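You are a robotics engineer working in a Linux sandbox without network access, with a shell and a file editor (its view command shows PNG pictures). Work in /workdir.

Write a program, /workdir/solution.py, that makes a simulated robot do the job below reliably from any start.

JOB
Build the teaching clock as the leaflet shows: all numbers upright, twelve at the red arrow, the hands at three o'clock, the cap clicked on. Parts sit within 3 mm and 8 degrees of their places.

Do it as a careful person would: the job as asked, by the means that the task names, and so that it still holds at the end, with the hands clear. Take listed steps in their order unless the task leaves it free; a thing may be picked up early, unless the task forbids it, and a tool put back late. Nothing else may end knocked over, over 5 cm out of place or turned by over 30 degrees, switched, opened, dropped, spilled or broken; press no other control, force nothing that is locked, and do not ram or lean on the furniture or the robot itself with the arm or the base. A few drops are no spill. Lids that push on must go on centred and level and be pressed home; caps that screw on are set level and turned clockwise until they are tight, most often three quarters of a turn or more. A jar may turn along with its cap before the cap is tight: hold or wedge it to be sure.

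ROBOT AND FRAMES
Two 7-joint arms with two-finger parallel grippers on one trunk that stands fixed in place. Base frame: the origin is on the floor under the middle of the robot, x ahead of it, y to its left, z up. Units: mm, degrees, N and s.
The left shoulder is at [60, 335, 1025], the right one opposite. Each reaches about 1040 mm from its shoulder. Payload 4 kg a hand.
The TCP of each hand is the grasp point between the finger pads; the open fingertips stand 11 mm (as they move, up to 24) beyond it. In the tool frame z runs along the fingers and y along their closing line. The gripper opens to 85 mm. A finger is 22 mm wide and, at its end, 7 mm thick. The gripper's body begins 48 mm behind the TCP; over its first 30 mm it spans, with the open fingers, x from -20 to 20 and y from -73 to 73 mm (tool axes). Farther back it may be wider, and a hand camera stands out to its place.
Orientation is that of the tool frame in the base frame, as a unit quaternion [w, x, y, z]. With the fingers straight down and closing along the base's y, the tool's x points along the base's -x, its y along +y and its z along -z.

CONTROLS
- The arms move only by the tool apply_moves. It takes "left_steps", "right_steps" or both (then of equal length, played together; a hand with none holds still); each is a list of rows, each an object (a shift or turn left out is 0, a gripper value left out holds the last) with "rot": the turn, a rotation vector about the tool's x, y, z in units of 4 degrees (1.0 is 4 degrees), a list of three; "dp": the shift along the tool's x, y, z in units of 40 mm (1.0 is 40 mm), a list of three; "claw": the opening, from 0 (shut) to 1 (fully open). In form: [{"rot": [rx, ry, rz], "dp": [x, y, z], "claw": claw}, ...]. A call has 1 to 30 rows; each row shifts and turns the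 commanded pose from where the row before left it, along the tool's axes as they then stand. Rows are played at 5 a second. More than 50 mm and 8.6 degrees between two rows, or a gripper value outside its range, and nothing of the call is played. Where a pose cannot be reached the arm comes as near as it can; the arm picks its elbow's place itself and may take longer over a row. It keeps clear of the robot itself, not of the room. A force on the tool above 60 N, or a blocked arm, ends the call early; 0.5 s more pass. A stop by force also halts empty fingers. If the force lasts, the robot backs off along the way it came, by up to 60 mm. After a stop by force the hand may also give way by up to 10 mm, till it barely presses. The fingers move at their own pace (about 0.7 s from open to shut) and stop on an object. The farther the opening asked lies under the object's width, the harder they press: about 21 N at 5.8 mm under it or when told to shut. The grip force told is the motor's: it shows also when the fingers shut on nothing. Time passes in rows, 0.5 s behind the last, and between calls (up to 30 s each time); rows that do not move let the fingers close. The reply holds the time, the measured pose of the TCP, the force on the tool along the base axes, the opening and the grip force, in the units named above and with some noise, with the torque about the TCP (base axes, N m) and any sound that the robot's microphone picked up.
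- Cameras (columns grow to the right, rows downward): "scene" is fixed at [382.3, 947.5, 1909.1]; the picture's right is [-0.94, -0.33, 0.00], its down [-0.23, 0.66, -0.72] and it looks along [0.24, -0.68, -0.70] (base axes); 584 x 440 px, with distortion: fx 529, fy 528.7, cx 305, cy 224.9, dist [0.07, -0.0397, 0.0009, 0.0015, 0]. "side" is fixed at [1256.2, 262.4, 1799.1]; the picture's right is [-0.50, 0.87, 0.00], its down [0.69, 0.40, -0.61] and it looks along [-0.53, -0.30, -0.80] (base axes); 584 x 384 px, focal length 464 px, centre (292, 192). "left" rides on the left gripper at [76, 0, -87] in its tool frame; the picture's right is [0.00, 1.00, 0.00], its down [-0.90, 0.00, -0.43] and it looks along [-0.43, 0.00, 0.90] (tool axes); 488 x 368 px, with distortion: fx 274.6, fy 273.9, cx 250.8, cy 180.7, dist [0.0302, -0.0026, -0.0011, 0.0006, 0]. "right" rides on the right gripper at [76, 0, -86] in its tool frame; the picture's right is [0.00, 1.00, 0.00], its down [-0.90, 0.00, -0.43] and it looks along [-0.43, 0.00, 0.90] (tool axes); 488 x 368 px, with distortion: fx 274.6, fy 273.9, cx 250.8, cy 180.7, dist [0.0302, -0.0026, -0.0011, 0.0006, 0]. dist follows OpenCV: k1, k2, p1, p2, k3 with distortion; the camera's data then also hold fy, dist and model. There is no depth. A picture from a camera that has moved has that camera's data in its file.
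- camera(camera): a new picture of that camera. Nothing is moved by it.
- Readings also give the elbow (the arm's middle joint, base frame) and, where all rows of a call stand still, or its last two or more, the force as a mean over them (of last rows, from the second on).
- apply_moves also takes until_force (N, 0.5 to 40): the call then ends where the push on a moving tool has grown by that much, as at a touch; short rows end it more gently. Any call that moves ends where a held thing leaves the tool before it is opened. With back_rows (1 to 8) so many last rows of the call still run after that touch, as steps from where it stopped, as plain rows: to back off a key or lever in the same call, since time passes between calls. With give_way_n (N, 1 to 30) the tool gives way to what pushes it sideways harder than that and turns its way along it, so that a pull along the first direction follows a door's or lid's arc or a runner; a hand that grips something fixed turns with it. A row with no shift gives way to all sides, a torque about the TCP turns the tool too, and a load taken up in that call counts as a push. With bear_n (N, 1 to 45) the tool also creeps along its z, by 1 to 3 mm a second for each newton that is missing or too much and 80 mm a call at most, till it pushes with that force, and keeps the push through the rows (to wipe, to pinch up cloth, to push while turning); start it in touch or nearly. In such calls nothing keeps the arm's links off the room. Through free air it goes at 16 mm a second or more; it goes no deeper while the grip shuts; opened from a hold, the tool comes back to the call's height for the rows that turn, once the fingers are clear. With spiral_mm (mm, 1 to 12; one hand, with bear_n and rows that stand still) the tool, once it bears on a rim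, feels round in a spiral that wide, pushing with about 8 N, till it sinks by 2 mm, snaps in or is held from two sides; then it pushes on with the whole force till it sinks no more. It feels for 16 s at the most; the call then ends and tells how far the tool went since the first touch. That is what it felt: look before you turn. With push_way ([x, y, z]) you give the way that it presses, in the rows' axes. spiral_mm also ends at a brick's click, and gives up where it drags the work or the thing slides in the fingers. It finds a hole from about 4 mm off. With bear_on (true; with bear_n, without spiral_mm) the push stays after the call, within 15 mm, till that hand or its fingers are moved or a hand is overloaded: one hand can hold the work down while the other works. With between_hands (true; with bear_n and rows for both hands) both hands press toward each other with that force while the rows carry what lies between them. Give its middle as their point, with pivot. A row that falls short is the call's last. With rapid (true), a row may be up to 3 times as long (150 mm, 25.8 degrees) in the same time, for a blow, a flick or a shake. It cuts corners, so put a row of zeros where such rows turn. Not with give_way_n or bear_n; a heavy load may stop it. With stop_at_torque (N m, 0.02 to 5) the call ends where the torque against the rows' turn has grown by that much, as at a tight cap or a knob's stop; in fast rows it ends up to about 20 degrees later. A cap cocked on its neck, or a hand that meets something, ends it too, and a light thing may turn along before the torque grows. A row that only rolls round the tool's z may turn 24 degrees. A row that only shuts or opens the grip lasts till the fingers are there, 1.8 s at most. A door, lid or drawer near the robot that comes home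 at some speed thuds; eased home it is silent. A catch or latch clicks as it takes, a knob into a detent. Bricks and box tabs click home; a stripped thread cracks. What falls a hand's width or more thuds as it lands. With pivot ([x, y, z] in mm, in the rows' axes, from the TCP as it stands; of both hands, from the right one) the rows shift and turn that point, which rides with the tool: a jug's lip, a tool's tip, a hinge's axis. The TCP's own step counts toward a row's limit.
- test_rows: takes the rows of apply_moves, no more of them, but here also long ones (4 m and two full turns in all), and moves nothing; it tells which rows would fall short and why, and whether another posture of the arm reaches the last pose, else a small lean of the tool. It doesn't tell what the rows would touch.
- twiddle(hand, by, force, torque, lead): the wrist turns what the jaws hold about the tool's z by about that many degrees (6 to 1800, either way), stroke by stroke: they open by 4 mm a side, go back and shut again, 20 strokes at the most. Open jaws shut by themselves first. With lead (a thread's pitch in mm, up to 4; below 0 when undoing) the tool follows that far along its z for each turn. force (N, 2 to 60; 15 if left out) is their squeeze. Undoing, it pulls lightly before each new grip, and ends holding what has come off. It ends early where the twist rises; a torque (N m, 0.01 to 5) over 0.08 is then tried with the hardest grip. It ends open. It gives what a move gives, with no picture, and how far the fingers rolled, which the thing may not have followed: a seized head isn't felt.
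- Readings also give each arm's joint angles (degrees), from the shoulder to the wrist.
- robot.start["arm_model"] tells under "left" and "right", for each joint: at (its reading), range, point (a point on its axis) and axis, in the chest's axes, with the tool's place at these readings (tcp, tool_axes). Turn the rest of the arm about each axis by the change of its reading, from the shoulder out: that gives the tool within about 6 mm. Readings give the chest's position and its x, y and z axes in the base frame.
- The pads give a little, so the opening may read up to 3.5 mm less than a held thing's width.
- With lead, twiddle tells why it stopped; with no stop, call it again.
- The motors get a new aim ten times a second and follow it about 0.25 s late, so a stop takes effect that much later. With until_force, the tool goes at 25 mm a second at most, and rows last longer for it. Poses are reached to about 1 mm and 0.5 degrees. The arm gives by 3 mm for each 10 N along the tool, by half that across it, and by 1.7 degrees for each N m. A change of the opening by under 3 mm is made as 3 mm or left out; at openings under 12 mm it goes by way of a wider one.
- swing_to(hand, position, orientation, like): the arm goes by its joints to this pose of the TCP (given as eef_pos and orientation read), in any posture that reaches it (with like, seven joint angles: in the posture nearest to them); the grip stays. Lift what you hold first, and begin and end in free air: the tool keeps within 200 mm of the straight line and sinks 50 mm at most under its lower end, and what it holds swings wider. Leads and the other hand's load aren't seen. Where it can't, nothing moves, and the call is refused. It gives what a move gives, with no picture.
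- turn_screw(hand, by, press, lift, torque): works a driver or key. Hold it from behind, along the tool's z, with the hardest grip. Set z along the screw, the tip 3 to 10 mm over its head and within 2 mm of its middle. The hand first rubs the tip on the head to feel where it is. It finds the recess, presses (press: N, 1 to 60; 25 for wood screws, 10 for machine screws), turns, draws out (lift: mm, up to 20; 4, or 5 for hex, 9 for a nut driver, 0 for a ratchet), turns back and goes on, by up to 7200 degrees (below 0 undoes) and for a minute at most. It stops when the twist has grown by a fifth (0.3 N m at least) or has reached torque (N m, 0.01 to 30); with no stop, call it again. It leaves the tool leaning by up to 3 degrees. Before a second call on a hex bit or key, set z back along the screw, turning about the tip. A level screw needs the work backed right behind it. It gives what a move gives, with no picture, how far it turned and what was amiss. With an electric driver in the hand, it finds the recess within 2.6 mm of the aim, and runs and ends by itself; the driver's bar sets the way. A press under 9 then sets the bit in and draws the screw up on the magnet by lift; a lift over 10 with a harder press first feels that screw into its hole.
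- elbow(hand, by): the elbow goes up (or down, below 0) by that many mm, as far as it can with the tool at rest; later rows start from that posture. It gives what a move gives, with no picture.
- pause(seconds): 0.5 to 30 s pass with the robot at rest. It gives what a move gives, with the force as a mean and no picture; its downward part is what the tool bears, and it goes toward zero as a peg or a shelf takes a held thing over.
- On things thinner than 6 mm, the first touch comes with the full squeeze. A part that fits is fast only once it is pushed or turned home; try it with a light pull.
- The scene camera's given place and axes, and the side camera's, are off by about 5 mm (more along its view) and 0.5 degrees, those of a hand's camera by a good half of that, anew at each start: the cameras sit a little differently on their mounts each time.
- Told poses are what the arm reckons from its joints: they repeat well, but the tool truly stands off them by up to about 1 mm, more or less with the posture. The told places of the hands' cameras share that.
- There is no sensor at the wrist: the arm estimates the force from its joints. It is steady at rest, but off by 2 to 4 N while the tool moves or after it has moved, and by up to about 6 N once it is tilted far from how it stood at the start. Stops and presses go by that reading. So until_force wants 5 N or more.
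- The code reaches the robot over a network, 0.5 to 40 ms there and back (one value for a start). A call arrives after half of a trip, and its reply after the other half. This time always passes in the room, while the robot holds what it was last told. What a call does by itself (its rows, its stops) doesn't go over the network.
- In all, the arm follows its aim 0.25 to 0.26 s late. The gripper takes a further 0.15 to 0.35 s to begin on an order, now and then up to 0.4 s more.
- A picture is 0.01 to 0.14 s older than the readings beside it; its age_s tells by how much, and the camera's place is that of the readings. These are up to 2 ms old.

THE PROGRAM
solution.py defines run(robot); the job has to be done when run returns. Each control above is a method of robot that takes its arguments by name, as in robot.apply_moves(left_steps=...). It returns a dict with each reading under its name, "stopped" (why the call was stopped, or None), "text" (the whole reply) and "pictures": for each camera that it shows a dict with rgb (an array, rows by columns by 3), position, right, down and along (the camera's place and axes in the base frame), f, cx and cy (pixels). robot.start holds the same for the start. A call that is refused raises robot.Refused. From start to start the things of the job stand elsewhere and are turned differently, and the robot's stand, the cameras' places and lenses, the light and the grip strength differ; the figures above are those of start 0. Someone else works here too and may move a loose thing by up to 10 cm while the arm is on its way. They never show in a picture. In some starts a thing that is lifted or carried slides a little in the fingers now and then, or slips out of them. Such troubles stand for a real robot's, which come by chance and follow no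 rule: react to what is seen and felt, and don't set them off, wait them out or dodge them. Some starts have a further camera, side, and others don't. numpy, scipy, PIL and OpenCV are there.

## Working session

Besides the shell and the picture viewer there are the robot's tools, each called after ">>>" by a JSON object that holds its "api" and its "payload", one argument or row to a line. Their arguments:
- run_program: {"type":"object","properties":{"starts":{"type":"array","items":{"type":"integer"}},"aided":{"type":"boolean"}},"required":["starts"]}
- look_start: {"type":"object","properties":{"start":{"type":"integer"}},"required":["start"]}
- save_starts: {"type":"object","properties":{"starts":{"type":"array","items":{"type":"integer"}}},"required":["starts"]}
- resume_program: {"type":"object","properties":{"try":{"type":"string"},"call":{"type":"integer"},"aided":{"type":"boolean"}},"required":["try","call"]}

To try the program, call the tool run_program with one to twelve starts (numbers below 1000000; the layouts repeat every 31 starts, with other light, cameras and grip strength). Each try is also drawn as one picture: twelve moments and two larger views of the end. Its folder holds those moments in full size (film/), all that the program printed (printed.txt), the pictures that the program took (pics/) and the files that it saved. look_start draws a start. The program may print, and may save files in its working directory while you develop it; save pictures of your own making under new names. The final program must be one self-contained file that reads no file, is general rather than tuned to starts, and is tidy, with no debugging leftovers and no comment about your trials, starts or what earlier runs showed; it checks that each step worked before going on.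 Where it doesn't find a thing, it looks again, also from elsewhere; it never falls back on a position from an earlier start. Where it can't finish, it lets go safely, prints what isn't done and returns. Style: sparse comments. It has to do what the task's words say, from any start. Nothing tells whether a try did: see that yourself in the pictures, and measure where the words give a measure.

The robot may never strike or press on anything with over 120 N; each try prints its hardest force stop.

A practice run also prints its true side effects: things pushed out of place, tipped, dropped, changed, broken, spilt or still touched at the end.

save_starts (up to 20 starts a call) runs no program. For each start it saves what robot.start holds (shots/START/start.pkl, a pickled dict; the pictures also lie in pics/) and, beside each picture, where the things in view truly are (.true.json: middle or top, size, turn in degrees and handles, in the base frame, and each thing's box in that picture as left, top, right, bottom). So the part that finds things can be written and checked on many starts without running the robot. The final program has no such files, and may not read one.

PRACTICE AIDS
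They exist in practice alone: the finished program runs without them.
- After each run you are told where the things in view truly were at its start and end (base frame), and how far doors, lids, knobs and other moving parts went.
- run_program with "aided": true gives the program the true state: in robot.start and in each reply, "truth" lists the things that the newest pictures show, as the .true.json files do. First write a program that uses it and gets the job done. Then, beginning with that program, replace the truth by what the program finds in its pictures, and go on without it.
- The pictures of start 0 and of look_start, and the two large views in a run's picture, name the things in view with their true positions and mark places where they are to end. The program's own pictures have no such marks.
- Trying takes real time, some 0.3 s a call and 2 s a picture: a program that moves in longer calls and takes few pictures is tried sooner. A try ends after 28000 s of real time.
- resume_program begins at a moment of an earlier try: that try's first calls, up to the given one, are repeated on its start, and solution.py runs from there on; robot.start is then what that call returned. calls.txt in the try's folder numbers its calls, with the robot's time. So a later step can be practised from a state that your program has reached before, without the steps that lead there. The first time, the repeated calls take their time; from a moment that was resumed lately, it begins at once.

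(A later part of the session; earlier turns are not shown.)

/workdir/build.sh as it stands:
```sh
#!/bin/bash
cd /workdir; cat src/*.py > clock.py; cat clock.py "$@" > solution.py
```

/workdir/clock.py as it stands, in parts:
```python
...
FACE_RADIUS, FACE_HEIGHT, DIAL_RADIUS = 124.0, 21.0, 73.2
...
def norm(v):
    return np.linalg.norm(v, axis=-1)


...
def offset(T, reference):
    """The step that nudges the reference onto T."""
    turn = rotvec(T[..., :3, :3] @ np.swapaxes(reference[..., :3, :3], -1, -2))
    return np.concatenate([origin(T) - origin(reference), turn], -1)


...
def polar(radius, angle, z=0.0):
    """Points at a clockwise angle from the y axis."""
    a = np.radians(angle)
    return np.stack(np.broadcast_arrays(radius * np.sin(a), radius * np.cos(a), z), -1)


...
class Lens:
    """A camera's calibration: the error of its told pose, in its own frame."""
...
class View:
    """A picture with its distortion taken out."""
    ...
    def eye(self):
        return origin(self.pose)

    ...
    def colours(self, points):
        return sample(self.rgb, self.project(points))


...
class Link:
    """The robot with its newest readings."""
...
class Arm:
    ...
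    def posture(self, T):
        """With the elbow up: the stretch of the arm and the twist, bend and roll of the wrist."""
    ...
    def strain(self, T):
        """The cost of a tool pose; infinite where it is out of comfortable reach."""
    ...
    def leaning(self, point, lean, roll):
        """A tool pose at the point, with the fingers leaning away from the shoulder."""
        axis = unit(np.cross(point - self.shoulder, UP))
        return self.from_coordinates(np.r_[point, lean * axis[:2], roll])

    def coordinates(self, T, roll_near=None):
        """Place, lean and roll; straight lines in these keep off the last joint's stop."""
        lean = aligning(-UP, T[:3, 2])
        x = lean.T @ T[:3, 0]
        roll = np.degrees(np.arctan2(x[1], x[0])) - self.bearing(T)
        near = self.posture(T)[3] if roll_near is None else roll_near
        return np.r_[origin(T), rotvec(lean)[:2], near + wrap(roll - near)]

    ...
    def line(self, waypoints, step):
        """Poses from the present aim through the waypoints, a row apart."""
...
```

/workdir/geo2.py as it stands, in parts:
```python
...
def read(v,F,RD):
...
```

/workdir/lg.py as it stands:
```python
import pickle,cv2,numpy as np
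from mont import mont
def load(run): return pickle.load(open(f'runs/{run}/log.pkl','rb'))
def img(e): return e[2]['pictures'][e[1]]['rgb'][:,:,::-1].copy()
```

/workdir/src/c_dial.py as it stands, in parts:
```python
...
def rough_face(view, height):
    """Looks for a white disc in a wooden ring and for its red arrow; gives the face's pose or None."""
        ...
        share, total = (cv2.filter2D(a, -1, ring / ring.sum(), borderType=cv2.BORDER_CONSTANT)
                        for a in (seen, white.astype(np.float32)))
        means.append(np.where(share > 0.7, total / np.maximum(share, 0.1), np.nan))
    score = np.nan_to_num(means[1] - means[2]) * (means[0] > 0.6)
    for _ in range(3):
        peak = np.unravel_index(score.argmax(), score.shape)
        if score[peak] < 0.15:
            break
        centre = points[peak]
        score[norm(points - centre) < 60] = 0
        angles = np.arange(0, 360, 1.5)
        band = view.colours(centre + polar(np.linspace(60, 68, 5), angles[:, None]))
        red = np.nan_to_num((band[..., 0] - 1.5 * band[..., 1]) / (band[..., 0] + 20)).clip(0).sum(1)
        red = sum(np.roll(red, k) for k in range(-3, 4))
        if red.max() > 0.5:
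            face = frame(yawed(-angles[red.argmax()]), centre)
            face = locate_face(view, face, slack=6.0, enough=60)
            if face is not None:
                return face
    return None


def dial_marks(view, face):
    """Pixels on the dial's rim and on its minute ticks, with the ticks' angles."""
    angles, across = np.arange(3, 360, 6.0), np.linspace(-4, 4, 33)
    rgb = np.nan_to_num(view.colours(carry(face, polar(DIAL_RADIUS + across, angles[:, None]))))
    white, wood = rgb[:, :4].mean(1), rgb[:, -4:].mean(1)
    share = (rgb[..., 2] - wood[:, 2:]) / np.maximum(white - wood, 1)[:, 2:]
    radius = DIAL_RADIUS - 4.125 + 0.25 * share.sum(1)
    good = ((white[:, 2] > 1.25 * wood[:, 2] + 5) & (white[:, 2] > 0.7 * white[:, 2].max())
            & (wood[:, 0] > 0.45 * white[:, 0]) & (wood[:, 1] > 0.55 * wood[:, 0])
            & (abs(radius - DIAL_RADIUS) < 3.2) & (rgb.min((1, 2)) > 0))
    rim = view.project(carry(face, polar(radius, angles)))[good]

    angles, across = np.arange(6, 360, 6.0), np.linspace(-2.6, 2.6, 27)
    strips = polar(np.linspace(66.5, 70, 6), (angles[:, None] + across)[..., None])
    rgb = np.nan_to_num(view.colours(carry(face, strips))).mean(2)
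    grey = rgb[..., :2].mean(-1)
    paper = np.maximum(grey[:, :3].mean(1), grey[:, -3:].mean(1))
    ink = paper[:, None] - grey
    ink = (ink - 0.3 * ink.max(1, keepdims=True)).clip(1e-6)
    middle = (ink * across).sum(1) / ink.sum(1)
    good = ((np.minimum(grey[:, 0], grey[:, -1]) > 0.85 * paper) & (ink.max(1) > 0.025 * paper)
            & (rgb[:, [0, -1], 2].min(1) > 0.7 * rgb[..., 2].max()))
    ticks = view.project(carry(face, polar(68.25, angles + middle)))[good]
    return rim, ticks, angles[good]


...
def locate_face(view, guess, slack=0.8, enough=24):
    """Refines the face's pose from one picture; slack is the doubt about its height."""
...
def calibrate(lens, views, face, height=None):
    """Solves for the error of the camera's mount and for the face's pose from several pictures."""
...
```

```bash
cd /workdir; python3 - <<'E'
import re
s=open('src/c_dial.py').read()
s=s.replace('''        centre = points[peak]
        score[norm(points - centre) < 60] = 0
        angles = np.arange(0, 360, 1.5)
''','''        centre = points[peak]
        score[norm(points - centre) < 60] = 0
        centre = centre_dial(view, centre)
        angles = np.arange(0, 360, 1.0)
''').replace("for k in range(-3, 4))","for k in range(-4, 5))")
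s=s.replace('''def dial_marks(''','''def centre_dial(view, centre):
    """Moves a rough middle of the dial to that of the circle where white turns to wood."""
    angles, radii = np.arange(0, 360, 4.0), np.arange(60, 88, 0.5)
    for _ in range(3):
        blue = view.colours(centre + polar(radii, angles[:, None]))[..., 2]
        fall = np.nan_to_num(blue[:, :-6] - blue[:, 6:])
        clear = fall.max(1) > 0.5 * np.percentile(fall.max(1), 80)
        radius, ways = radii[fall.argmax(1) + 3][clear], polar(1, angles[clear])[:, :2]
        if clear.sum() > 20:
            fit = least_squares(lambda x: ways @ x[:2] + x[2] - radius, [0, 0, DIAL_RADIUS], loss="cauchy")
            centre = centre + np.r_[fit.x[:2], 0]
    return centre


def dial_marks(''',1)
open('src/c_dial.py','w').write(s)
E
./build.sh ex_collect.py; python3 - <<'E'
import sys,time; sys.path.insert(0,'/workdir')
from clock import *
from lg import *
np.set_printoptions(precision=2,suppress=True,linewidth=200)
L=load('006_start0'); lens=Lens(); V=[View(e[2]['pictures']['left'],lens) for e in L[:8]]
for v in V:
    t=time.time(); f=rough_face(v,871); print(None if f is None else offset(f,np.eye(4)),time.time()-t)
f=calibrate(lens,V[1:4],rough_face(V[0],871),871); print(offset(f,np.eye(4)),offset(lens.error,np.eye(4)))
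for v in V:
    g=locate_face(v,f); print(None if g is None else offset(g,f))
class R: start=pickle.load(open('/workdir/shots/0/start.pkl','rb'))
for s in('left','right'):
    a=Arm(Link(R),s); print(np.array(a.posture(a.pose)),a.roll_sense,a.base_sense,a.coordinates(a.pose),a.strain(a.rest),len(a.line([a.rest],45)),np.array(a.posture(a.leaning(np.array([600,0,900]),20,70))))
E
```

```text
[665.47  48.54 868.46  -0.    -0.   -92.11] 0.1290297508239746
[665.43  48.47 868.2   -0.    -0.   -92.21] 0.058148860931396484
[666.38  46.3  869.09  -0.    -0.   -92.2 ] 0.05286765098571777
[666.95  49.88 868.6   -0.    -0.   -92.27] 0.05882382392883301
[667.39  47.64 868.79  -0.    -0.   -92.25] 0.05924057960510254
None 0.05949807167053223
None 0.03799605369567871
[665.57  48.26 868.13  -0.    -0.   -92.31] 0.0649101734161377
[666.01  48.49 871.    -0.    -0.   -92.26] [-0.67 -0.95 -2.8  -0.09  0.04  0.05]
[0.27 0.14 0.06 0.   0.   0.11]
[ 0.15  0.16 -0.08  0.    0.    0.01]
[-0.03 -0.11  0.08  0.    0.    0.01]
[-0.08 -0.   -0.12  0.    0.   -0.02]
[-0.37  0.44 -0.22  0.    0.   -0.03]
[ 0.29  0.56  0.24  0.    0.   -0.01]
[0.46 0.54 0.29 0.   0.   0.01]
[ 0.33  0.12 -0.01  0.    0.   -0.07]
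[ 586.53   -0.     95.86 -159.1 ] -1.0 -1.0 [ 414.   200.1 1162.9    0.     0.  -159.1] 9.990897351713623e-68 27 [555.27   0.    38.63  70.  ]
[550.62   0.04  87.52 160.07] 1.0 1.0 [ 410.4  -206.4  1117.3     0.      0.11  160.06] 9.991835733766025e-68 27 [557.07  -0.    38.84  70.  ]
```

>>> {"api": "run_program", "payload": {
  "starts": [5,9,10,18],
  "aided": true
}}

```text
start 5: the program ran to its end; ended at 154 s after 105 calls; force stops 0; side effects: none; picture: runs/008_start5/film.png
truly, at the start (base frame, mm): teaching clock face middle [619.0, 111.0, 878.0], turned -92.0 degrees; number seven block middle [782.0, 491.0, 864.0], turned 102.0 degrees; number two block middle [575.0, 532.0, 868.0], turned 33.0 degrees; number twelve block middle [610.0, 438.0, 872.0], turned -84.0 degrees; number nine block middle [492.0, 360.0, 863.0], turned -108.0 degrees; number four block middle [732.0, 291.0, 872.0], turned 103.0 degrees; number five block middle [686.0, 477.0, 872.0], turned 72.0 degrees; number one block middle [540.0, -142.0, 872.0], turned -61.0 degrees; number ten block middle [640.0, -96.0, 872.0], turned -76.0 degrees; number six block middle [593.0, -273.0, 872.0], turned 117.0 degrees; number eleven block middle [681.0, -24.0, 860.0], turned 54.0 degrees; number three block middle [607.0, -206.0, 872.0], turned -109.0 degrees; number eight block middle [513.0, -285.0, 868.0], turned -88.0 degrees; hour hand middle [720.0, 385.0, 865.0], turned -145.0 degrees; minute hand middle [732.0, -167.0, 865.0], turned -19.0 degrees; axle cap middle [696.0, -329.0, 860.0], turned 11.0 degrees
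truly, at the end (base frame, mm): teaching clock face middle [619.0, 111.0, 878.0], turned -92.0 degrees; number seven block middle [782.0, 491.0, 864.0], turned 102.0 degrees; number two block middle [575.0, 532.0, 868.0], turned 33.0 degrees; number twelve block middle [610.0, 438.0, 872.0], turned -84.0 degrees; number nine block middle [492.0, 360.0, 863.0], turned -108.0 degrees; number four block middle [732.0, 291.0, 872.0], turned 103.0 degrees; number five block middle [686.0, 477.0, 872.0], turned 72.0 degrees; number one block middle [540.0, -142.0, 872.0], turned -61.0 degrees; number ten block middle [640.0, -96.0, 872.0], turned -76.0 degrees; number six block middle [593.0, -273.0, 872.0], turned 117.0 degrees; number eleven block middle [681.0, -24.0, 860.0], turned 54.0 degrees; number three block middle [607.0, -206.0, 872.0], turned -109.0 degrees; number eight block middle [513.0, -285.0, 868.0], turned -88.0 degrees; hour hand middle [720.0, 385.0, 865.0], turned -145.0 degrees; minute hand middle [732.0, -167.0, 865.0], turned -19.0 degrees; axle cap middle [696.0, -329.0, 860.0], turned 11.0 degrees
rough [617.74 108.42 880.95  -0.    -0.   -92.21]
left free [615.87 112.21 879.8   -0.    -0.   -92.26] [-1.67  1.23  1.12 -0.08  0.13  0.09]
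touch 0 871.1825774537986 False
left fixed [619.07 110.92 871.19  -0.    -0.   -92.26] [-1.66 -2.56  9.44 -0.04  0.13  0.09]
right free [618.32 110.97 872.72  -0.    -0.   -92.47] [ 2.62  2.46  1.28 -0.37  0.19  0.03]
touch 0 870.6940509503762 True
right fixed [618.95 111.47 870.69  -0.    -0.   -92.47] [ 2.62  1.55  3.24 -0.37  0.19  0.04]
MOVE the arm fell short [-14.7, 29.1, 1.4, 75.2, -27.9, 64.2, -34.4] [582.38  27.02  63.37 -35.44]

start 9: the program ran to its end; ended at 153 s after 106 calls; force stops 0; side effects: none; picture: runs/008_start9/film.png
truly, at the start (base frame, mm): teaching clock face middle [627.0, 49.0, 878.0], turned -1.0 degrees; number seven block middle [535.0, 482.0, 867.0], turned 156.0 degrees; number two block middle [616.0, 294.0, 872.0], turned 45.0 degrees; number twelve block middle [726.0, 287.0, 872.0], turned 30.0 degrees; number nine block middle [652.0, 388.0, 872.0], turned -42.0 degrees; number four block middle [674.0, 334.0, 872.0], turned 170.0 degrees; number five block middle [533.0, 258.0, 869.0], turned 88.0 degrees; number one block middle [503.0, -210.0, 867.0], turned 17.0 degrees; number ten block middle [638.0, -232.0, 872.0], turned 47.0 degrees; number six block middle [503.0, -275.0, 868.0], turned -134.0 degrees; number eleven block middle [550.0, -135.0, 872.0], turned 144.0 degrees; number three block middle [654.0, -321.0, 872.0], turned -14.0 degrees; number eight block middle [596.0, -311.0, 872.0], turned -161.0 degrees; hour hand middle [655.0, 469.0, 865.0], turned -176.0 degrees; minute hand middle [707.0, -187.0, 865.0], turned 21.0 degrees; axle cap middle [779.0, -298.0, 858.0], turned 88.0 degrees
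truly, at the end (base frame, mm): teaching clock face middle [576.0, 64.0, 878.0], turned -1.0 degrees; number seven block middle [535.0, 482.0, 867.0], turned 156.0 degrees; number two block middle [616.0, 294.0, 872.0], turned 45.0 degrees; number twelve block middle [726.0, 287.0, 872.0], turned 30.0 degrees; number nine block middle [652.0, 388.0, 872.0], turned -42.0 degrees; number four block middle [674.0, 334.0, 872.0], turned 170.0 degrees; number five block middle [533.0, 258.0, 869.0], turned 88.0 degrees; number one block middle [503.0, -210.0, 867.0], turned 17.0 degrees; number ten block middle [638.0, -232.0, 872.0], turned 47.0 degrees; number six block middle [503.0, -275.0, 868.0], turned -134.0 degrees; number eleven block middle [550.0, -135.0, 872.0], turned 144.0 degrees; number three block middle [654.0, -321.0, 872.0], turned -14.0 degrees; number eight block middle [596.0, -311.0, 872.0], turned -161.0 degrees; hour hand middle [655.0, 469.0, 865.0], turned -176.0 degrees; minute hand middle [707.0, -187.0, 865.0], turned 21.0 degrees; axle cap middle [779.0, -298.0, 858.0], turned 88.0 degrees
swing [-17.3, 0.0, 3.5, 94.8, 0.1, 85.1, -0.7]
rough [626.77  49.11 870.6    0.     0.    -0.78]
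left free [626.95  50.08 871.57   0.     0.    -0.8 ] [-1.   -0.51 -1.08 -0.17 -0.01  0.05]
touch 0 870.794946799473 True
left fixed [627.22  49.94 870.8    0.     0.    -0.8 ] [-1.01 -0.85 -0.33 -0.17 -0.01  0.05]
right free [626.62  48.88 873.76   0.     0.    -0.8 ] [ 2.16  0.21  0.15 -0.02 -0.09  0.01]
touch 0 871.0437503747976 True
right fixed [627.52  49.5  871.04   0.     0.    -0.8 ] [ 2.17 -1.    2.78 -0.   -0.09  0.01]
MOVE the arm fell short [-34.7, 22.2, -24.1, 102.9, -21.9, 43.4, -32.3] [462.53  33.87  48.15 -21.77]

start 10: the program ran to its end; ended at 149 s after 105 calls; force stops 0; side effects: none; picture: runs/008_start10/film.png
truly, at the start (base frame, mm): teaching clock face middle [630.0, 52.0, 878.0], turned -92.0 degrees; number seven block middle [563.0, 450.0, 872.0], turned 113.0 degrees; number two block middle [674.0, 462.0, 872.0], turned -75.0 degrees; number twelve block middle [540.0, 225.0, 872.0], turned -152.0 degrees; number nine block middle [757.0, 483.0, 863.0], turned -108.0 degrees; number four block middle [730.0, 422.0, 872.0], turned -48.0 degrees; number five block middle [514.0, 420.0, 872.0], turned 161.0 degrees; number one block middle [530.0, -133.0, 872.0], turned -70.0 degrees; number ten block middle [646.0, -191.0, 872.0], turned -94.0 degrees; number six block middle [740.0, -309.0, 872.0], turned -179.0 degrees; number eleven block middle [574.0, -83.0, 866.0], turned -165.0 degrees; number three block middle [604.0, -253.0, 872.0], turned -115.0 degrees; number eight block middle [692.0, -332.0, 872.0], turned -38.0 degrees; hour hand middle [745.0, 330.0, 861.0], turned -162.0 degrees; minute hand middle [735.0, -146.0, 865.0], turned -94.0 degrees; axle cap middle [680.0, -274.0, 867.0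], turned 89.0 degrees
truly, at the end (base frame, mm): teaching clock face middle [630.0, 52.0, 878.0], turned -92.0 degrees; number seven block middle [563.0, 450.0, 872.0], turned 113.0 degrees; number two block middle [674.0, 462.0, 872.0], turned -75.0 degrees; number twelve block middle [540.0, 225.0, 872.0], turned -152.0 degrees; number nine block middle [757.0, 483.0, 863.0], turned -108.0 degrees; number four block middle [730.0, 422.0, 872.0], turned -48.0 degrees; number five block middle [514.0, 420.0, 872.0], turned 161.0 degrees; number one block middle [530.0, -133.0, 872.0], turned -70.0 degrees; number ten block middle [646.0, -191.0, 872.0], turned -94.0 degrees; number six block middle [740.0, -309.0, 872.0], turned -179.0 degrees; number eleven block middle [574.0, -83.0, 866.0], turned -165.0 degrees; number three block middle [604.0, -253.0, 872.0], turned -115.0 degrees; number eight block middle [692.0, -332.0, 872.0], turned -38.0 degrees; hour hand middle [745.0, 330.0, 861.0], turned -162.0 degrees; minute hand middle [735.0, -146.0, 865.0], turned -94.0 degrees; axle cap middle [680.0, -274.0, 867.0], turned 89.0 degrees
rough [630.81  52.33 875.39  -0.    -0.   -92.09]
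left free [628.79  52.63 874.55  -0.    -0.   -92.08] [ 0.25  2.85  1.5   0.14  0.17 -0.04]
touch 0 870.8837145156189 True
left fixed [630.13  51.97 870.88  -0.    -0.   -92.08] [ 0.24  1.23  5.05  0.16  0.17 -0.04]
right free [629.43  50.78 875.77  -0.    -0.   -91.85] [ 3.02  0.37  0.15  0.03 -0.07 -0.11]
touch 0 870.7790238241136 True
right fixed [631.08  51.92 870.78  -0.    -0.   -91.85] [ 3.02 -1.82  4.98  0.06 -0.07 -0.11]

start 18: the program ran to its end; ended at 163 s after 106 calls; force stops 0; side effects: none; picture: runs/008_start18/film.png
truly, at the start (base frame, mm): teaching clock face middle [635.0, 200.0, 878.0], turned -90.0 degrees; number seven block middle [605.0, 448.0, 872.0], turned 109.0 degrees; number two block middle [520.0, 368.0, 872.0], turned 145.0 degrees; number twelve block middle [517.0, 500.0, 872.0], turned 71.0 degrees; number nine block middle [629.0, 632.0, 863.0], turned 175.0 degrees; number four block middle [688.0, 363.0, 872.0], turned -42.0 degrees; number five block middle [727.0, 516.0, 872.0], turned -18.0 degrees; number one block middle [503.0, 26.0, 864.0], turned 55.0 degrees; number ten block middle [581.0, -185.0, 872.0], turned -164.0 degrees; number six block middle [706.0, 40.0, 872.0], turned 31.0 degrees; number eleven block middle [703.0, -216.0, 872.0], turned -111.0 degrees; number three block middle [499.0, -206.0, 863.0], turned -5.0 degrees; number eight block middle [541.0, -19.0, 872.0], turned -119.0 degrees; hour hand middle [725.0, 622.0, 861.0], turned -65.0 degrees; minute hand middle [739.0, -54.0, 865.0], turned 57.0 degrees; axle cap middle [730.0, -128.0, 867.0], turned 9.0 degrees
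truly, at the end (base frame, mm): teaching clock face middle [635.0, 200.0, 878.0], turned -90.0 degrees; number seven block middle [605.0, 448.0, 872.0], turned 109.0 degrees; number two block middle [520.0, 368.0, 872.0], turned 145.0 degrees; number twelve block middle [517.0, 500.0, 872.0], turned 71.0 degrees; number nine block middle [629.0, 632.0, 863.0], turned 175.0 degrees; number four block middle [688.0, 363.0, 872.0], turned -42.0 degrees; number five block middle [727.0, 516.0, 872.0], turned -18.0 degrees; number one block middle [503.0, 26.0, 864.0], turned 55.0 degrees; number ten block middle [581.0, -185.0, 872.0], turned -164.0 degrees; number six block middle [706.0, 40.0, 872.0], turned 31.0 degrees; number eleven block middle [703.0, -216.0, 872.0], turned -111.0 degrees; number three block middle [499.0, -206.0, 863.0], turned -5.0 degrees; number eight block middle [541.0, -19.0, 872.0], turned -119.0 degrees; hour hand middle [725.0, 622.0, 861.0], turned -65.0 degrees; minute hand middle [739.0, -54.0, 865.0], turned 57.0 degrees; axle cap middle [730.0, -128.0, 867.0], turned 9.0 degrees
swing [-17.8, 0.2, 3.7, 94.5, -0.2, 85.0, 0.0]
rough [637.17 199.54 874.19   0.     0.   -89.71]
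left free [634.71 200.09 873.     0.     0.   -89.76] [ 0.56  2.46  1.17 -0.09  0.04  0.04]
touch 0 870.5397547096017 True
left fixed [635.66 199.87 870.54   0.     0.   -89.76] [ 0.56  1.37  3.54 -0.09  0.04  0.04]
MOVE the arm fell short [-29.2, 46.6, 5.3, 54.8, -32.4, 74.9, -19.1] [649.09 -28.6   72.83  20.58]
right free [635.33 199.72 871.05  -0.    -0.   -90.15] [-0.73  0.16  0.36  0.02  0.01 -0.02]
touch 10 871.0402209321062 True
right fixed [635.33 199.72 871.04  -0.    -0.   -90.15] [-0.73  0.15  0.37  0.02  0.01 -0.02]
```

```bash
cd /workdir; ls runs; for d in runs/008* runs/009* runs/01*; do echo $d; cat $d/printed.txt | cut -c1-200; done
```

```text
003_start9
004_start0
005_start0
006_start0
007_start0
008_start10
008_start18
008_start5
008_start9
runs/008_start10
rough [630.81  52.33 875.39  -0.    -0.   -92.09]
left free [628.79  52.63 874.55  -0.    -0.   -92.08] [ 0.25  2.85  1.5   0.14  0.17 -0.04]
touch 0 870.8837145156189 True
left fixed [630.13  51.97 870.88  -0.    -0.   -92.08] [ 0.24  1.23  5.05  0.16  0.17 -0.04]
right free [629.43  50.78 875.77  -0.    -0.   -91.85] [ 3.02  0.37  0.15  0.03 -0.07 -0.11]
touch 0 870.7790238241136 True
right fixed [631.08  51.92 870.78  -0.    -0.   -91.85] [ 3.02 -1.82  4.98  0.06 -0.07 -0.11]
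runs/008_start18
swing [-17.8, 0.2, 3.7, 94.5, -0.2, 85.0, 0.0]
rough [637.17 199.54 874.19   0.     0.   -89.71]
left free [634.71 200.09 873.     0.     0.   -89.76] [ 0.56  2.46  1.17 -0.09  0.04  0.04]
touch 0 870.5397547096017 True
left fixed [635.66 199.87 870.54   0.     0.   -89.76] [ 0.56  1.37  3.54 -0.09  0.04  0.04]
MOVE the arm fell short [-29.2, 46.6, 5.3, 54.8, -32.4, 74.9, -19.1] [649.09 -28.6   72.83  20.58]
right free [635.33 199.72 871.05  -0.    -0.   -90.15] [-0.73  0.16  0.36  0.02  0.01 -0.02]
touch 10 871.0402209321062 True
right fixed [635.33 199.72 871.04  -0.    -0.   -90.15] [-0.73  0.15  0.37  0.02  0.01 -0.02]
runs/008_start5
rough [617.74 108.42 880.95  -0.    -0.   -92.21]
left free [615.87 112.21 879.8   -0.    -0.   -92.26] [-1.67  1.23  1.12 -0.08  0.13  0.09]
touch 0 871.1825774537986 False
left fixed [619.07 110.92 871.19  -0.    -0.   -92.26] [-1.66 -2.56  9.44 -0.04  0.13  0.09]
right free [618.32 110.97 872.72  -0.    -0.   -92.47] [ 2.62  2.46  1.28 -0.37  0.19  0.03]
touch 0 870.6940509503762 True
right fixed [618.95 111.47 870.69  -0.    -0.   -92.47] [ 2.62  1.55  3.24 -0.37  0.19  0.04]
MOVE the arm fell short [-14.7, 29.1, 1.4, 75.2, -27.9, 64.2, -34.4] [582.38  27.02  63.37 -35.44]
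runs/008_start9
swing [-17.3, 0.0, 3.5, 94.8, 0.1, 85.1, -0.7]
rough [626.77  49.11 870.6    0.     0.    -0.78]
left free [626.95  50.08 871.57   0.     0.    -0.8 ] [-1.   -0.51 -1.08 -0.17 -0.01  0.05]
touch 0 870.794946799473 True
left fixed [627.22  49.94 870.8    0.     0.    -0.8 ] [-1.01 -0.85 -0.33 -0.17 -0.01  0.05]
right free [626.62  48.88 873.76   0.     0.    -0.8 ] [ 2.16  0.21  0.15 -0.02 -0.09  0.01]
touch 0 871.0437503747976 True
right fixed [627.52  49.5  871.04   0.     0.    -0.8 ] [ 2.17 -1.    2.78 -0.   -0.09  0.01]
MOVE the arm fell short [-34.7, 22.2, -24.1, 102.9, -21.9, 43.4, -32.3] [462.53  33.87  48.15 -21.77]
runs/009*
runs/01*cat: 'runs/009*/printed.txt': No such file or directory
cat: 'runs/01*/printed.txt': No such file or directory
```

```bash
cd /workdir && cat build.sh && cat src/a_geom.py src/b_view.py src/c_dial.py
```

```text
#!/bin/bash
cd /workdir; cat src/*.py > clock.py; cat clock.py "$@" > solution.py
"""Builds the teaching clock in the leaflet's order: blocks 1 to 12, hour hand, minute hand, cap.

Poses are 4 x 4 matrices in the base frame; lengths are in mm and angles in degrees.
"""
import cv2
import numpy as np
from scipy.optimize import least_squares
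from scipy.spatial.transform import Rotation

UP = np.array([0.0, 0.0, 1.0])
DOWNWARD = np.diag([1.0, -1.0, -1.0])

# The clock face. Its frame lies on the dial, with y toward twelve.
BENCH_HEIGHT = 850.0
FACE_RADIUS, FACE_HEIGHT, DIAL_RADIUS = 124.0, 21.0, 73.2
POCKET_RING, POCKET_DEPTH = 95.0, 12.0
AXLE_RADIUS, AXLE_HEIGHT = 4.0, 34.5
BOARD_HEIGHT = 9.0

# The hand: how far the fingertips stand beyond the TCP, and the full opening.
FINGERTIP, FULL_OPENING = 24.0, 85.0


class Trouble(Exception):
    """A step did not work out."""


# ---------------------------------------------------------------- geometry

def norm(v):
    return np.linalg.norm(v, axis=-1)


def unit(v):
    return v / np.maximum(norm(v), 1e-9)[..., None]


def dot(a, b):
    return (a * b).sum(-1)


def wrap(angle):
    return (angle + 180) % 360 - 180


def angle_between(a, b):
    return np.degrees(np.arccos(np.clip(dot(unit(a), unit(b)), -1, 1)))


def rotation(vector):
    vector = np.asarray(vector, float)
    matrix = Rotation.from_rotvec(vector.reshape(-1, 3), degrees=True).as_matrix()
    return matrix.reshape(vector.shape[:-1] + (3, 3))


def rotvec(matrix):
    return Rotation.from_matrix(matrix).as_rotvec(degrees=True)


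def yawed(angle):
    return rotation(np.multiply.outer(angle, UP))


def frame(R=np.eye(3), p=(0, 0, 0)):
    p = np.asarray(p, float)
    T = np.zeros(np.broadcast_shapes(R.shape[:-2], p.shape[:-1]) + (4, 4))
    T[..., :3, :3], T[..., :3, 3], T[..., 3, 3] = R, p, 1
    return T


def inverse(T):
    return np.linalg.inv(T)


def origin(T):
    return T[..., :3, 3]


def carry(T, points):
    return points @ np.swapaxes(T[..., :3, :3], -1, -2) + T[..., None, :3, 3]


def shifted(T, by):
    return frame(T[..., :3, :3], origin(T) + by)


def nudged(T, step):
    """T shifted by step[:3] and turned about its own origin by step[3:]."""
    return frame(rotation(step[..., 3:]) @ T[..., :3, :3], origin(T) + step[..., :3])


def offset(T, reference):
    """The step that nudges the reference onto T."""
    turn = rotvec(T[..., :3, :3] @ np.swapaxes(reference[..., :3, :3], -1, -2))
    return np.concatenate([origin(T) - origin(reference), turn], -1)


def aligning(a, b):
    """The least rotation that takes direction a to direction b."""
    return rotation(unit(np.cross(a, b) + [1e-7, 0, 0]) * angle_between(a, b)[..., None])


def polar(radius, angle, z=0.0):
    """Points at a clockwise angle from the y axis."""
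    a = np.radians(angle)
    return np.stack(np.broadcast_arrays(radius * np.sin(a), radius * np.cos(a), z), -1)


def lattice(*axes):
    return np.stack(np.meshgrid(*axes, indexing="ij"), -1).astype(float)


# ---------------------------------------------------------------- pictures

class Lens:
    """A camera's calibration: the error of its told pose, in its own frame."""

    def __init__(self):
        self.error = np.eye(4)


class View:
    """A picture with its distortion taken out."""

    def __init__(self, picture, lens):
        self.lens = lens
        self.focal, self.centre = picture["f"], np.array([picture["cx"], picture["cy"]])
        self.size = picture["rgb"].shape[1::-1]
        ideal = np.array([[self.focal, 0, picture["cx"]], [0, self.focal, picture["cy"]], [0, 0, 1]])
        real = ideal.copy()
        real[1, 1] = picture.get("fy", self.focal)
        distortion = np.array(picture.get("dist", np.zeros(5)), float)
        maps = cv2.initUndistortRectifyMap(real, distortion, None, ideal, self.size, cv2.CV_32FC1)
        self.rgb = cv2.remap(picture["rgb"].astype(np.float32), *maps, cv2.INTER_CUBIC,
                             borderMode=cv2.BORDER_REPLICATE).clip(1, 255)
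        axes = np.column_stack([picture[k] for k in ("right", "down", "along")])
        self.told = frame(Rotation.from_matrix(axes).as_matrix(), picture["position"])

    @property
    def pose(self):
        return self.told @ self.lens.error

    @property
    def eye(self):
        return origin(self.pose)

    def project(self, points):
        pose = self.pose
        local = (points - origin(pose)) @ pose[:3, :3]
        return local[..., :2] / np.maximum(local[..., 2:], 1e-3) * self.focal + self.centre

    def rays(self, pixels):
        flat = (np.asarray(pixels, float) - self.centre) / self.focal
        return np.concatenate([flat, np.ones_like(flat[..., :1])], -1)

    def ground(self, pixels, height):
        """Where the pixels' rays meet a level plane."""
        rays = self.rays(pixels) @ self.pose[:3, :3].T
        return self.eye + rays * ((height - self.eye[2]) / np.minimum(rays[..., 2:], -1e-3))

    def colours(self, points):
        return sample(self.rgb, self.project(points))


def sample(image, pixels):
    """Bilinear values of an image; not a number outside it."""
    flat = np.clip(pixels, -9, 9999).reshape(-1, 2).astype(np.float32)
    padded = np.zeros((-(-max(len(flat), 1) // 1024) * 1024, 2), np.float32)
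    padded[:len(flat)] = flat
    values = cv2.remap(image, padded.reshape(-1, 1024, 2), None, cv2.INTER_LINEAR, borderValue=(np.nan,) * 4)
    return values.reshape(len(padded), -1)[:len(flat)].reshape(pixels.shape[:-1] + image.shape[2:])


# ---------------------------------------------------------------- the clock face in pictures

def rough_face(view, height):
    """Looks for a white disc in a wooden ring and for its red arrow; gives the face's pose or None."""
    below = view.ground([view.centre], height)[0]
    reach = np.arange(-330, 331, 3)
    points = lattice(reach, reach, [0])[:, :, 0] + below
    rgb = view.colours(points)
    seen = np.isfinite(rgb[..., 0]).astype(np.float32)
    white = np.nan_to_num(rgb.min(-1)) / np.percentile(view.rgb.min(-1), 99)
    radius = norm(lattice(*[np.arange(-120, 121, 3)] * 2))
    means = []
    for inner, outer in ((10, 45), (52, 69), (78, 118)):
        ring = ((radius > inner) & (radius < outer)).astype(np.float32)
        share, total = (cv2.filter2D(a, -1, ring / ring.sum(), borderType=cv2.BORDER_CONSTANT)
                        for a in (seen, white.astype(np.float32)))
        means.append(np.where(share > 0.7, total / np.maximum(share, 0.1), np.nan))
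    score = np.nan_to_num(means[1] - means[2]) * (means[0] > 0.6)
    for _ in range(3):
        peak = np.unravel_index(score.argmax(), score.shape)
        if score[peak] < 0.15:
            break
        centre = points[peak]
        score[norm(points - centre) < 60] = 0
        centre = centre_dial(view, centre)
        angles = np.arange(0, 360, 1.0)
        band = view.colours(centre + polar(np.linspace(60, 68, 5), angles[:, None]))
        red = np.nan_to_num((band[..., 0] - 1.5 * band[..., 1]) / (band[..., 0] + 20)).clip(0).sum(1)
        red = sum(np.roll(red, k) for k in range(-4, 5))
        if red.max() > 0.5:
            face = frame(yawed(-angles[red.argmax()]), centre)
            face = locate_face(view, face, slack=6.0, enough=60)
            if face is not None:
                return face
    return None


def centre_dial(view, centre):
    """Moves a rough middle of the dial to that of the circle where white turns to wood."""
    angles, radii = np.arange(0, 360, 4.0), np.arange(60, 88, 0.5)
    for _ in range(3):
        blue = view.colours(centre + polar(radii, angles[:, None]))[..., 2]
        fall = np.nan_to_num(blue[:, :-6] - blue[:, 6:])
        clear = fall.max(1) > 0.5 * np.percentile(fall.max(1), 80)
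        radius, ways = radii[fall.argmax(1) + 3][clear], polar(1, angles[clear])[:, :2]
        if clear.sum() > 20:
            fit = least_squares(lambda x: ways @ x[:2] + x[2] - radius, [0, 0, DIAL_RADIUS], loss="cauchy")
            centre = centre + np.r_[fit.x[:2], 0]
    return centre


def dial_marks(view, face):
    """Pixels on the dial's rim and on its minute ticks, with the ticks' angles."""
    angles, across = np.arange(3, 360, 6.0), np.linspace(-4, 4, 33)
    rgb = np.nan_to_num(view.colours(carry(face, polar(DIAL_RADIUS + across, angles[:, None]))))
    white, wood = rgb[:, :4].mean(1), rgb[:, -4:].mean(1)
    share = (rgb[..., 2] - wood[:, 2:]) / np.maximum(white - wood, 1)[:, 2:]
    radius = DIAL_RADIUS - 4.125 + 0.25 * share.sum(1)
    good = ((white[:, 2] > 1.25 * wood[:, 2] + 5) & (white[:, 2] > 0.7 * white[:, 2].max())
            & (wood[:, 0] > 0.45 * white[:, 0]) & (wood[:, 1] > 0.55 * wood[:, 0])
            & (abs(radius - DIAL_RADIUS) < 3.2) & (rgb.min((1, 2)) > 0))
    rim = view.project(carry(face, polar(radius, angles)))[good]

    angles, across = np.arange(6, 360, 6.0), np.linspace(-2.6, 2.6, 27)
    strips = polar(np.linspace(66.5, 70, 6), (angles[:, None] + across)[..., None])
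    rgb = np.nan_to_num(view.colours(carry(face, strips))).mean(2)
    grey = rgb[..., :2].mean(-1)
    paper = np.maximum(grey[:, :3].mean(1), grey[:, -3:].mean(1))
    ink = paper[:, None] - grey
    ink = (ink - 0.3 * ink.max(1, keepdims=True)).clip(1e-6)
    middle = (ink * across).sum(1) / ink.sum(1)
    good = ((np.minimum(grey[:, 0], grey[:, -1]) > 0.85 * paper) & (ink.max(1) > 0.025 * paper)
            & (rgb[:, [0, -1], 2].min(1) > 0.7 * rgb[..., 2].max()))
    ticks = view.project(carry(face, polar(68.25, angles + middle)))[good]
    return rim, ticks, angles[good]


def dial_errors(view, face, marks):
    """How far, in pixels, the marks lie from where that pose of the face puts them."""
    rim, ticks, angles = marks
    camera = inverse(face) @ view.pose
    rays = view.rays(np.vstack([rim, ticks])) @ camera[:3, :3].T
    depth = -camera[2, 3] / rays[:, 2]
    points = origin(camera) + rays * depth[:, None]
    radial = norm(points[:len(rim)]) - DIAL_RADIUS
    sideways = dot(points[len(rim):], polar(1, angles + 90))
    return np.concatenate([radial, sideways]) * view.focal / depth


def locate_face(view, guess, slack=0.8, enough=24):
    """Refines the face's pose from one picture; slack is the doubt about its height."""
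    def level(x):
        return nudged(guess, np.r_[x[:3], 0, 0, x[3]])

    def errors(x):
        return np.r_[dial_errors(view, level(x), marks), x[2] / slack, 0.02 * x]

    x = np.zeros(4)
    for _ in range(5):
        marks = dial_marks(view, level(x))
        if len(marks[0]) < 6:
            return None
        x, before = least_squares(errors, x, loss="cauchy", f_scale=0.5).x, x
        if norm(x - before) < 0.1:
            break
    fitting = abs(errors(x)[:-5]) < 0.8
    if fitting.sum() < max(enough, 0.7 * len(fitting)) or fitting[len(marks[0]):].sum() < 8:
        return None
    return level(x)


def calibrate(lens, views, face, height=None):
    """Solves for the error of the camera's mount and for the face's pose from several pictures."""
    marks = []
    for view in views:
        seen = locate_face(view, face, slack=4.0)
        if seen is None:
            seen = rough_face(view, face[2, 3])
        if seen is not None:
            marks.append((view, dial_marks(view, seen)))
    if len(marks) < 3:
        raise Trouble("the dial is not seen well enough to calibrate the camera")

    def posed(x):
        lens.error = nudged(np.eye(4), x[:6])
        return nudged(face, np.r_[x[6:9], 0, 0, x[9]])

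    def errors(x):
        pose = posed(x)
        touched = 0 if height is None else 30 * (pose[2, 3] - height)
        fits = [dial_errors(view, pose, m) for view, m in marks]
        return np.concatenate([np.tanh(np.concatenate(fits) / 3) * 3, x[:3] / 2, x[3:6] * 5, [touched]])

    start = np.r_[offset(lens.error, np.eye(4)), np.zeros(4)]
    fit = least_squares(errors, start)
    if np.median(abs(fit.fun)) > 0.6:
        raise Trouble("the pictures of the dial do not agree")
    return posed(fit.x)
```

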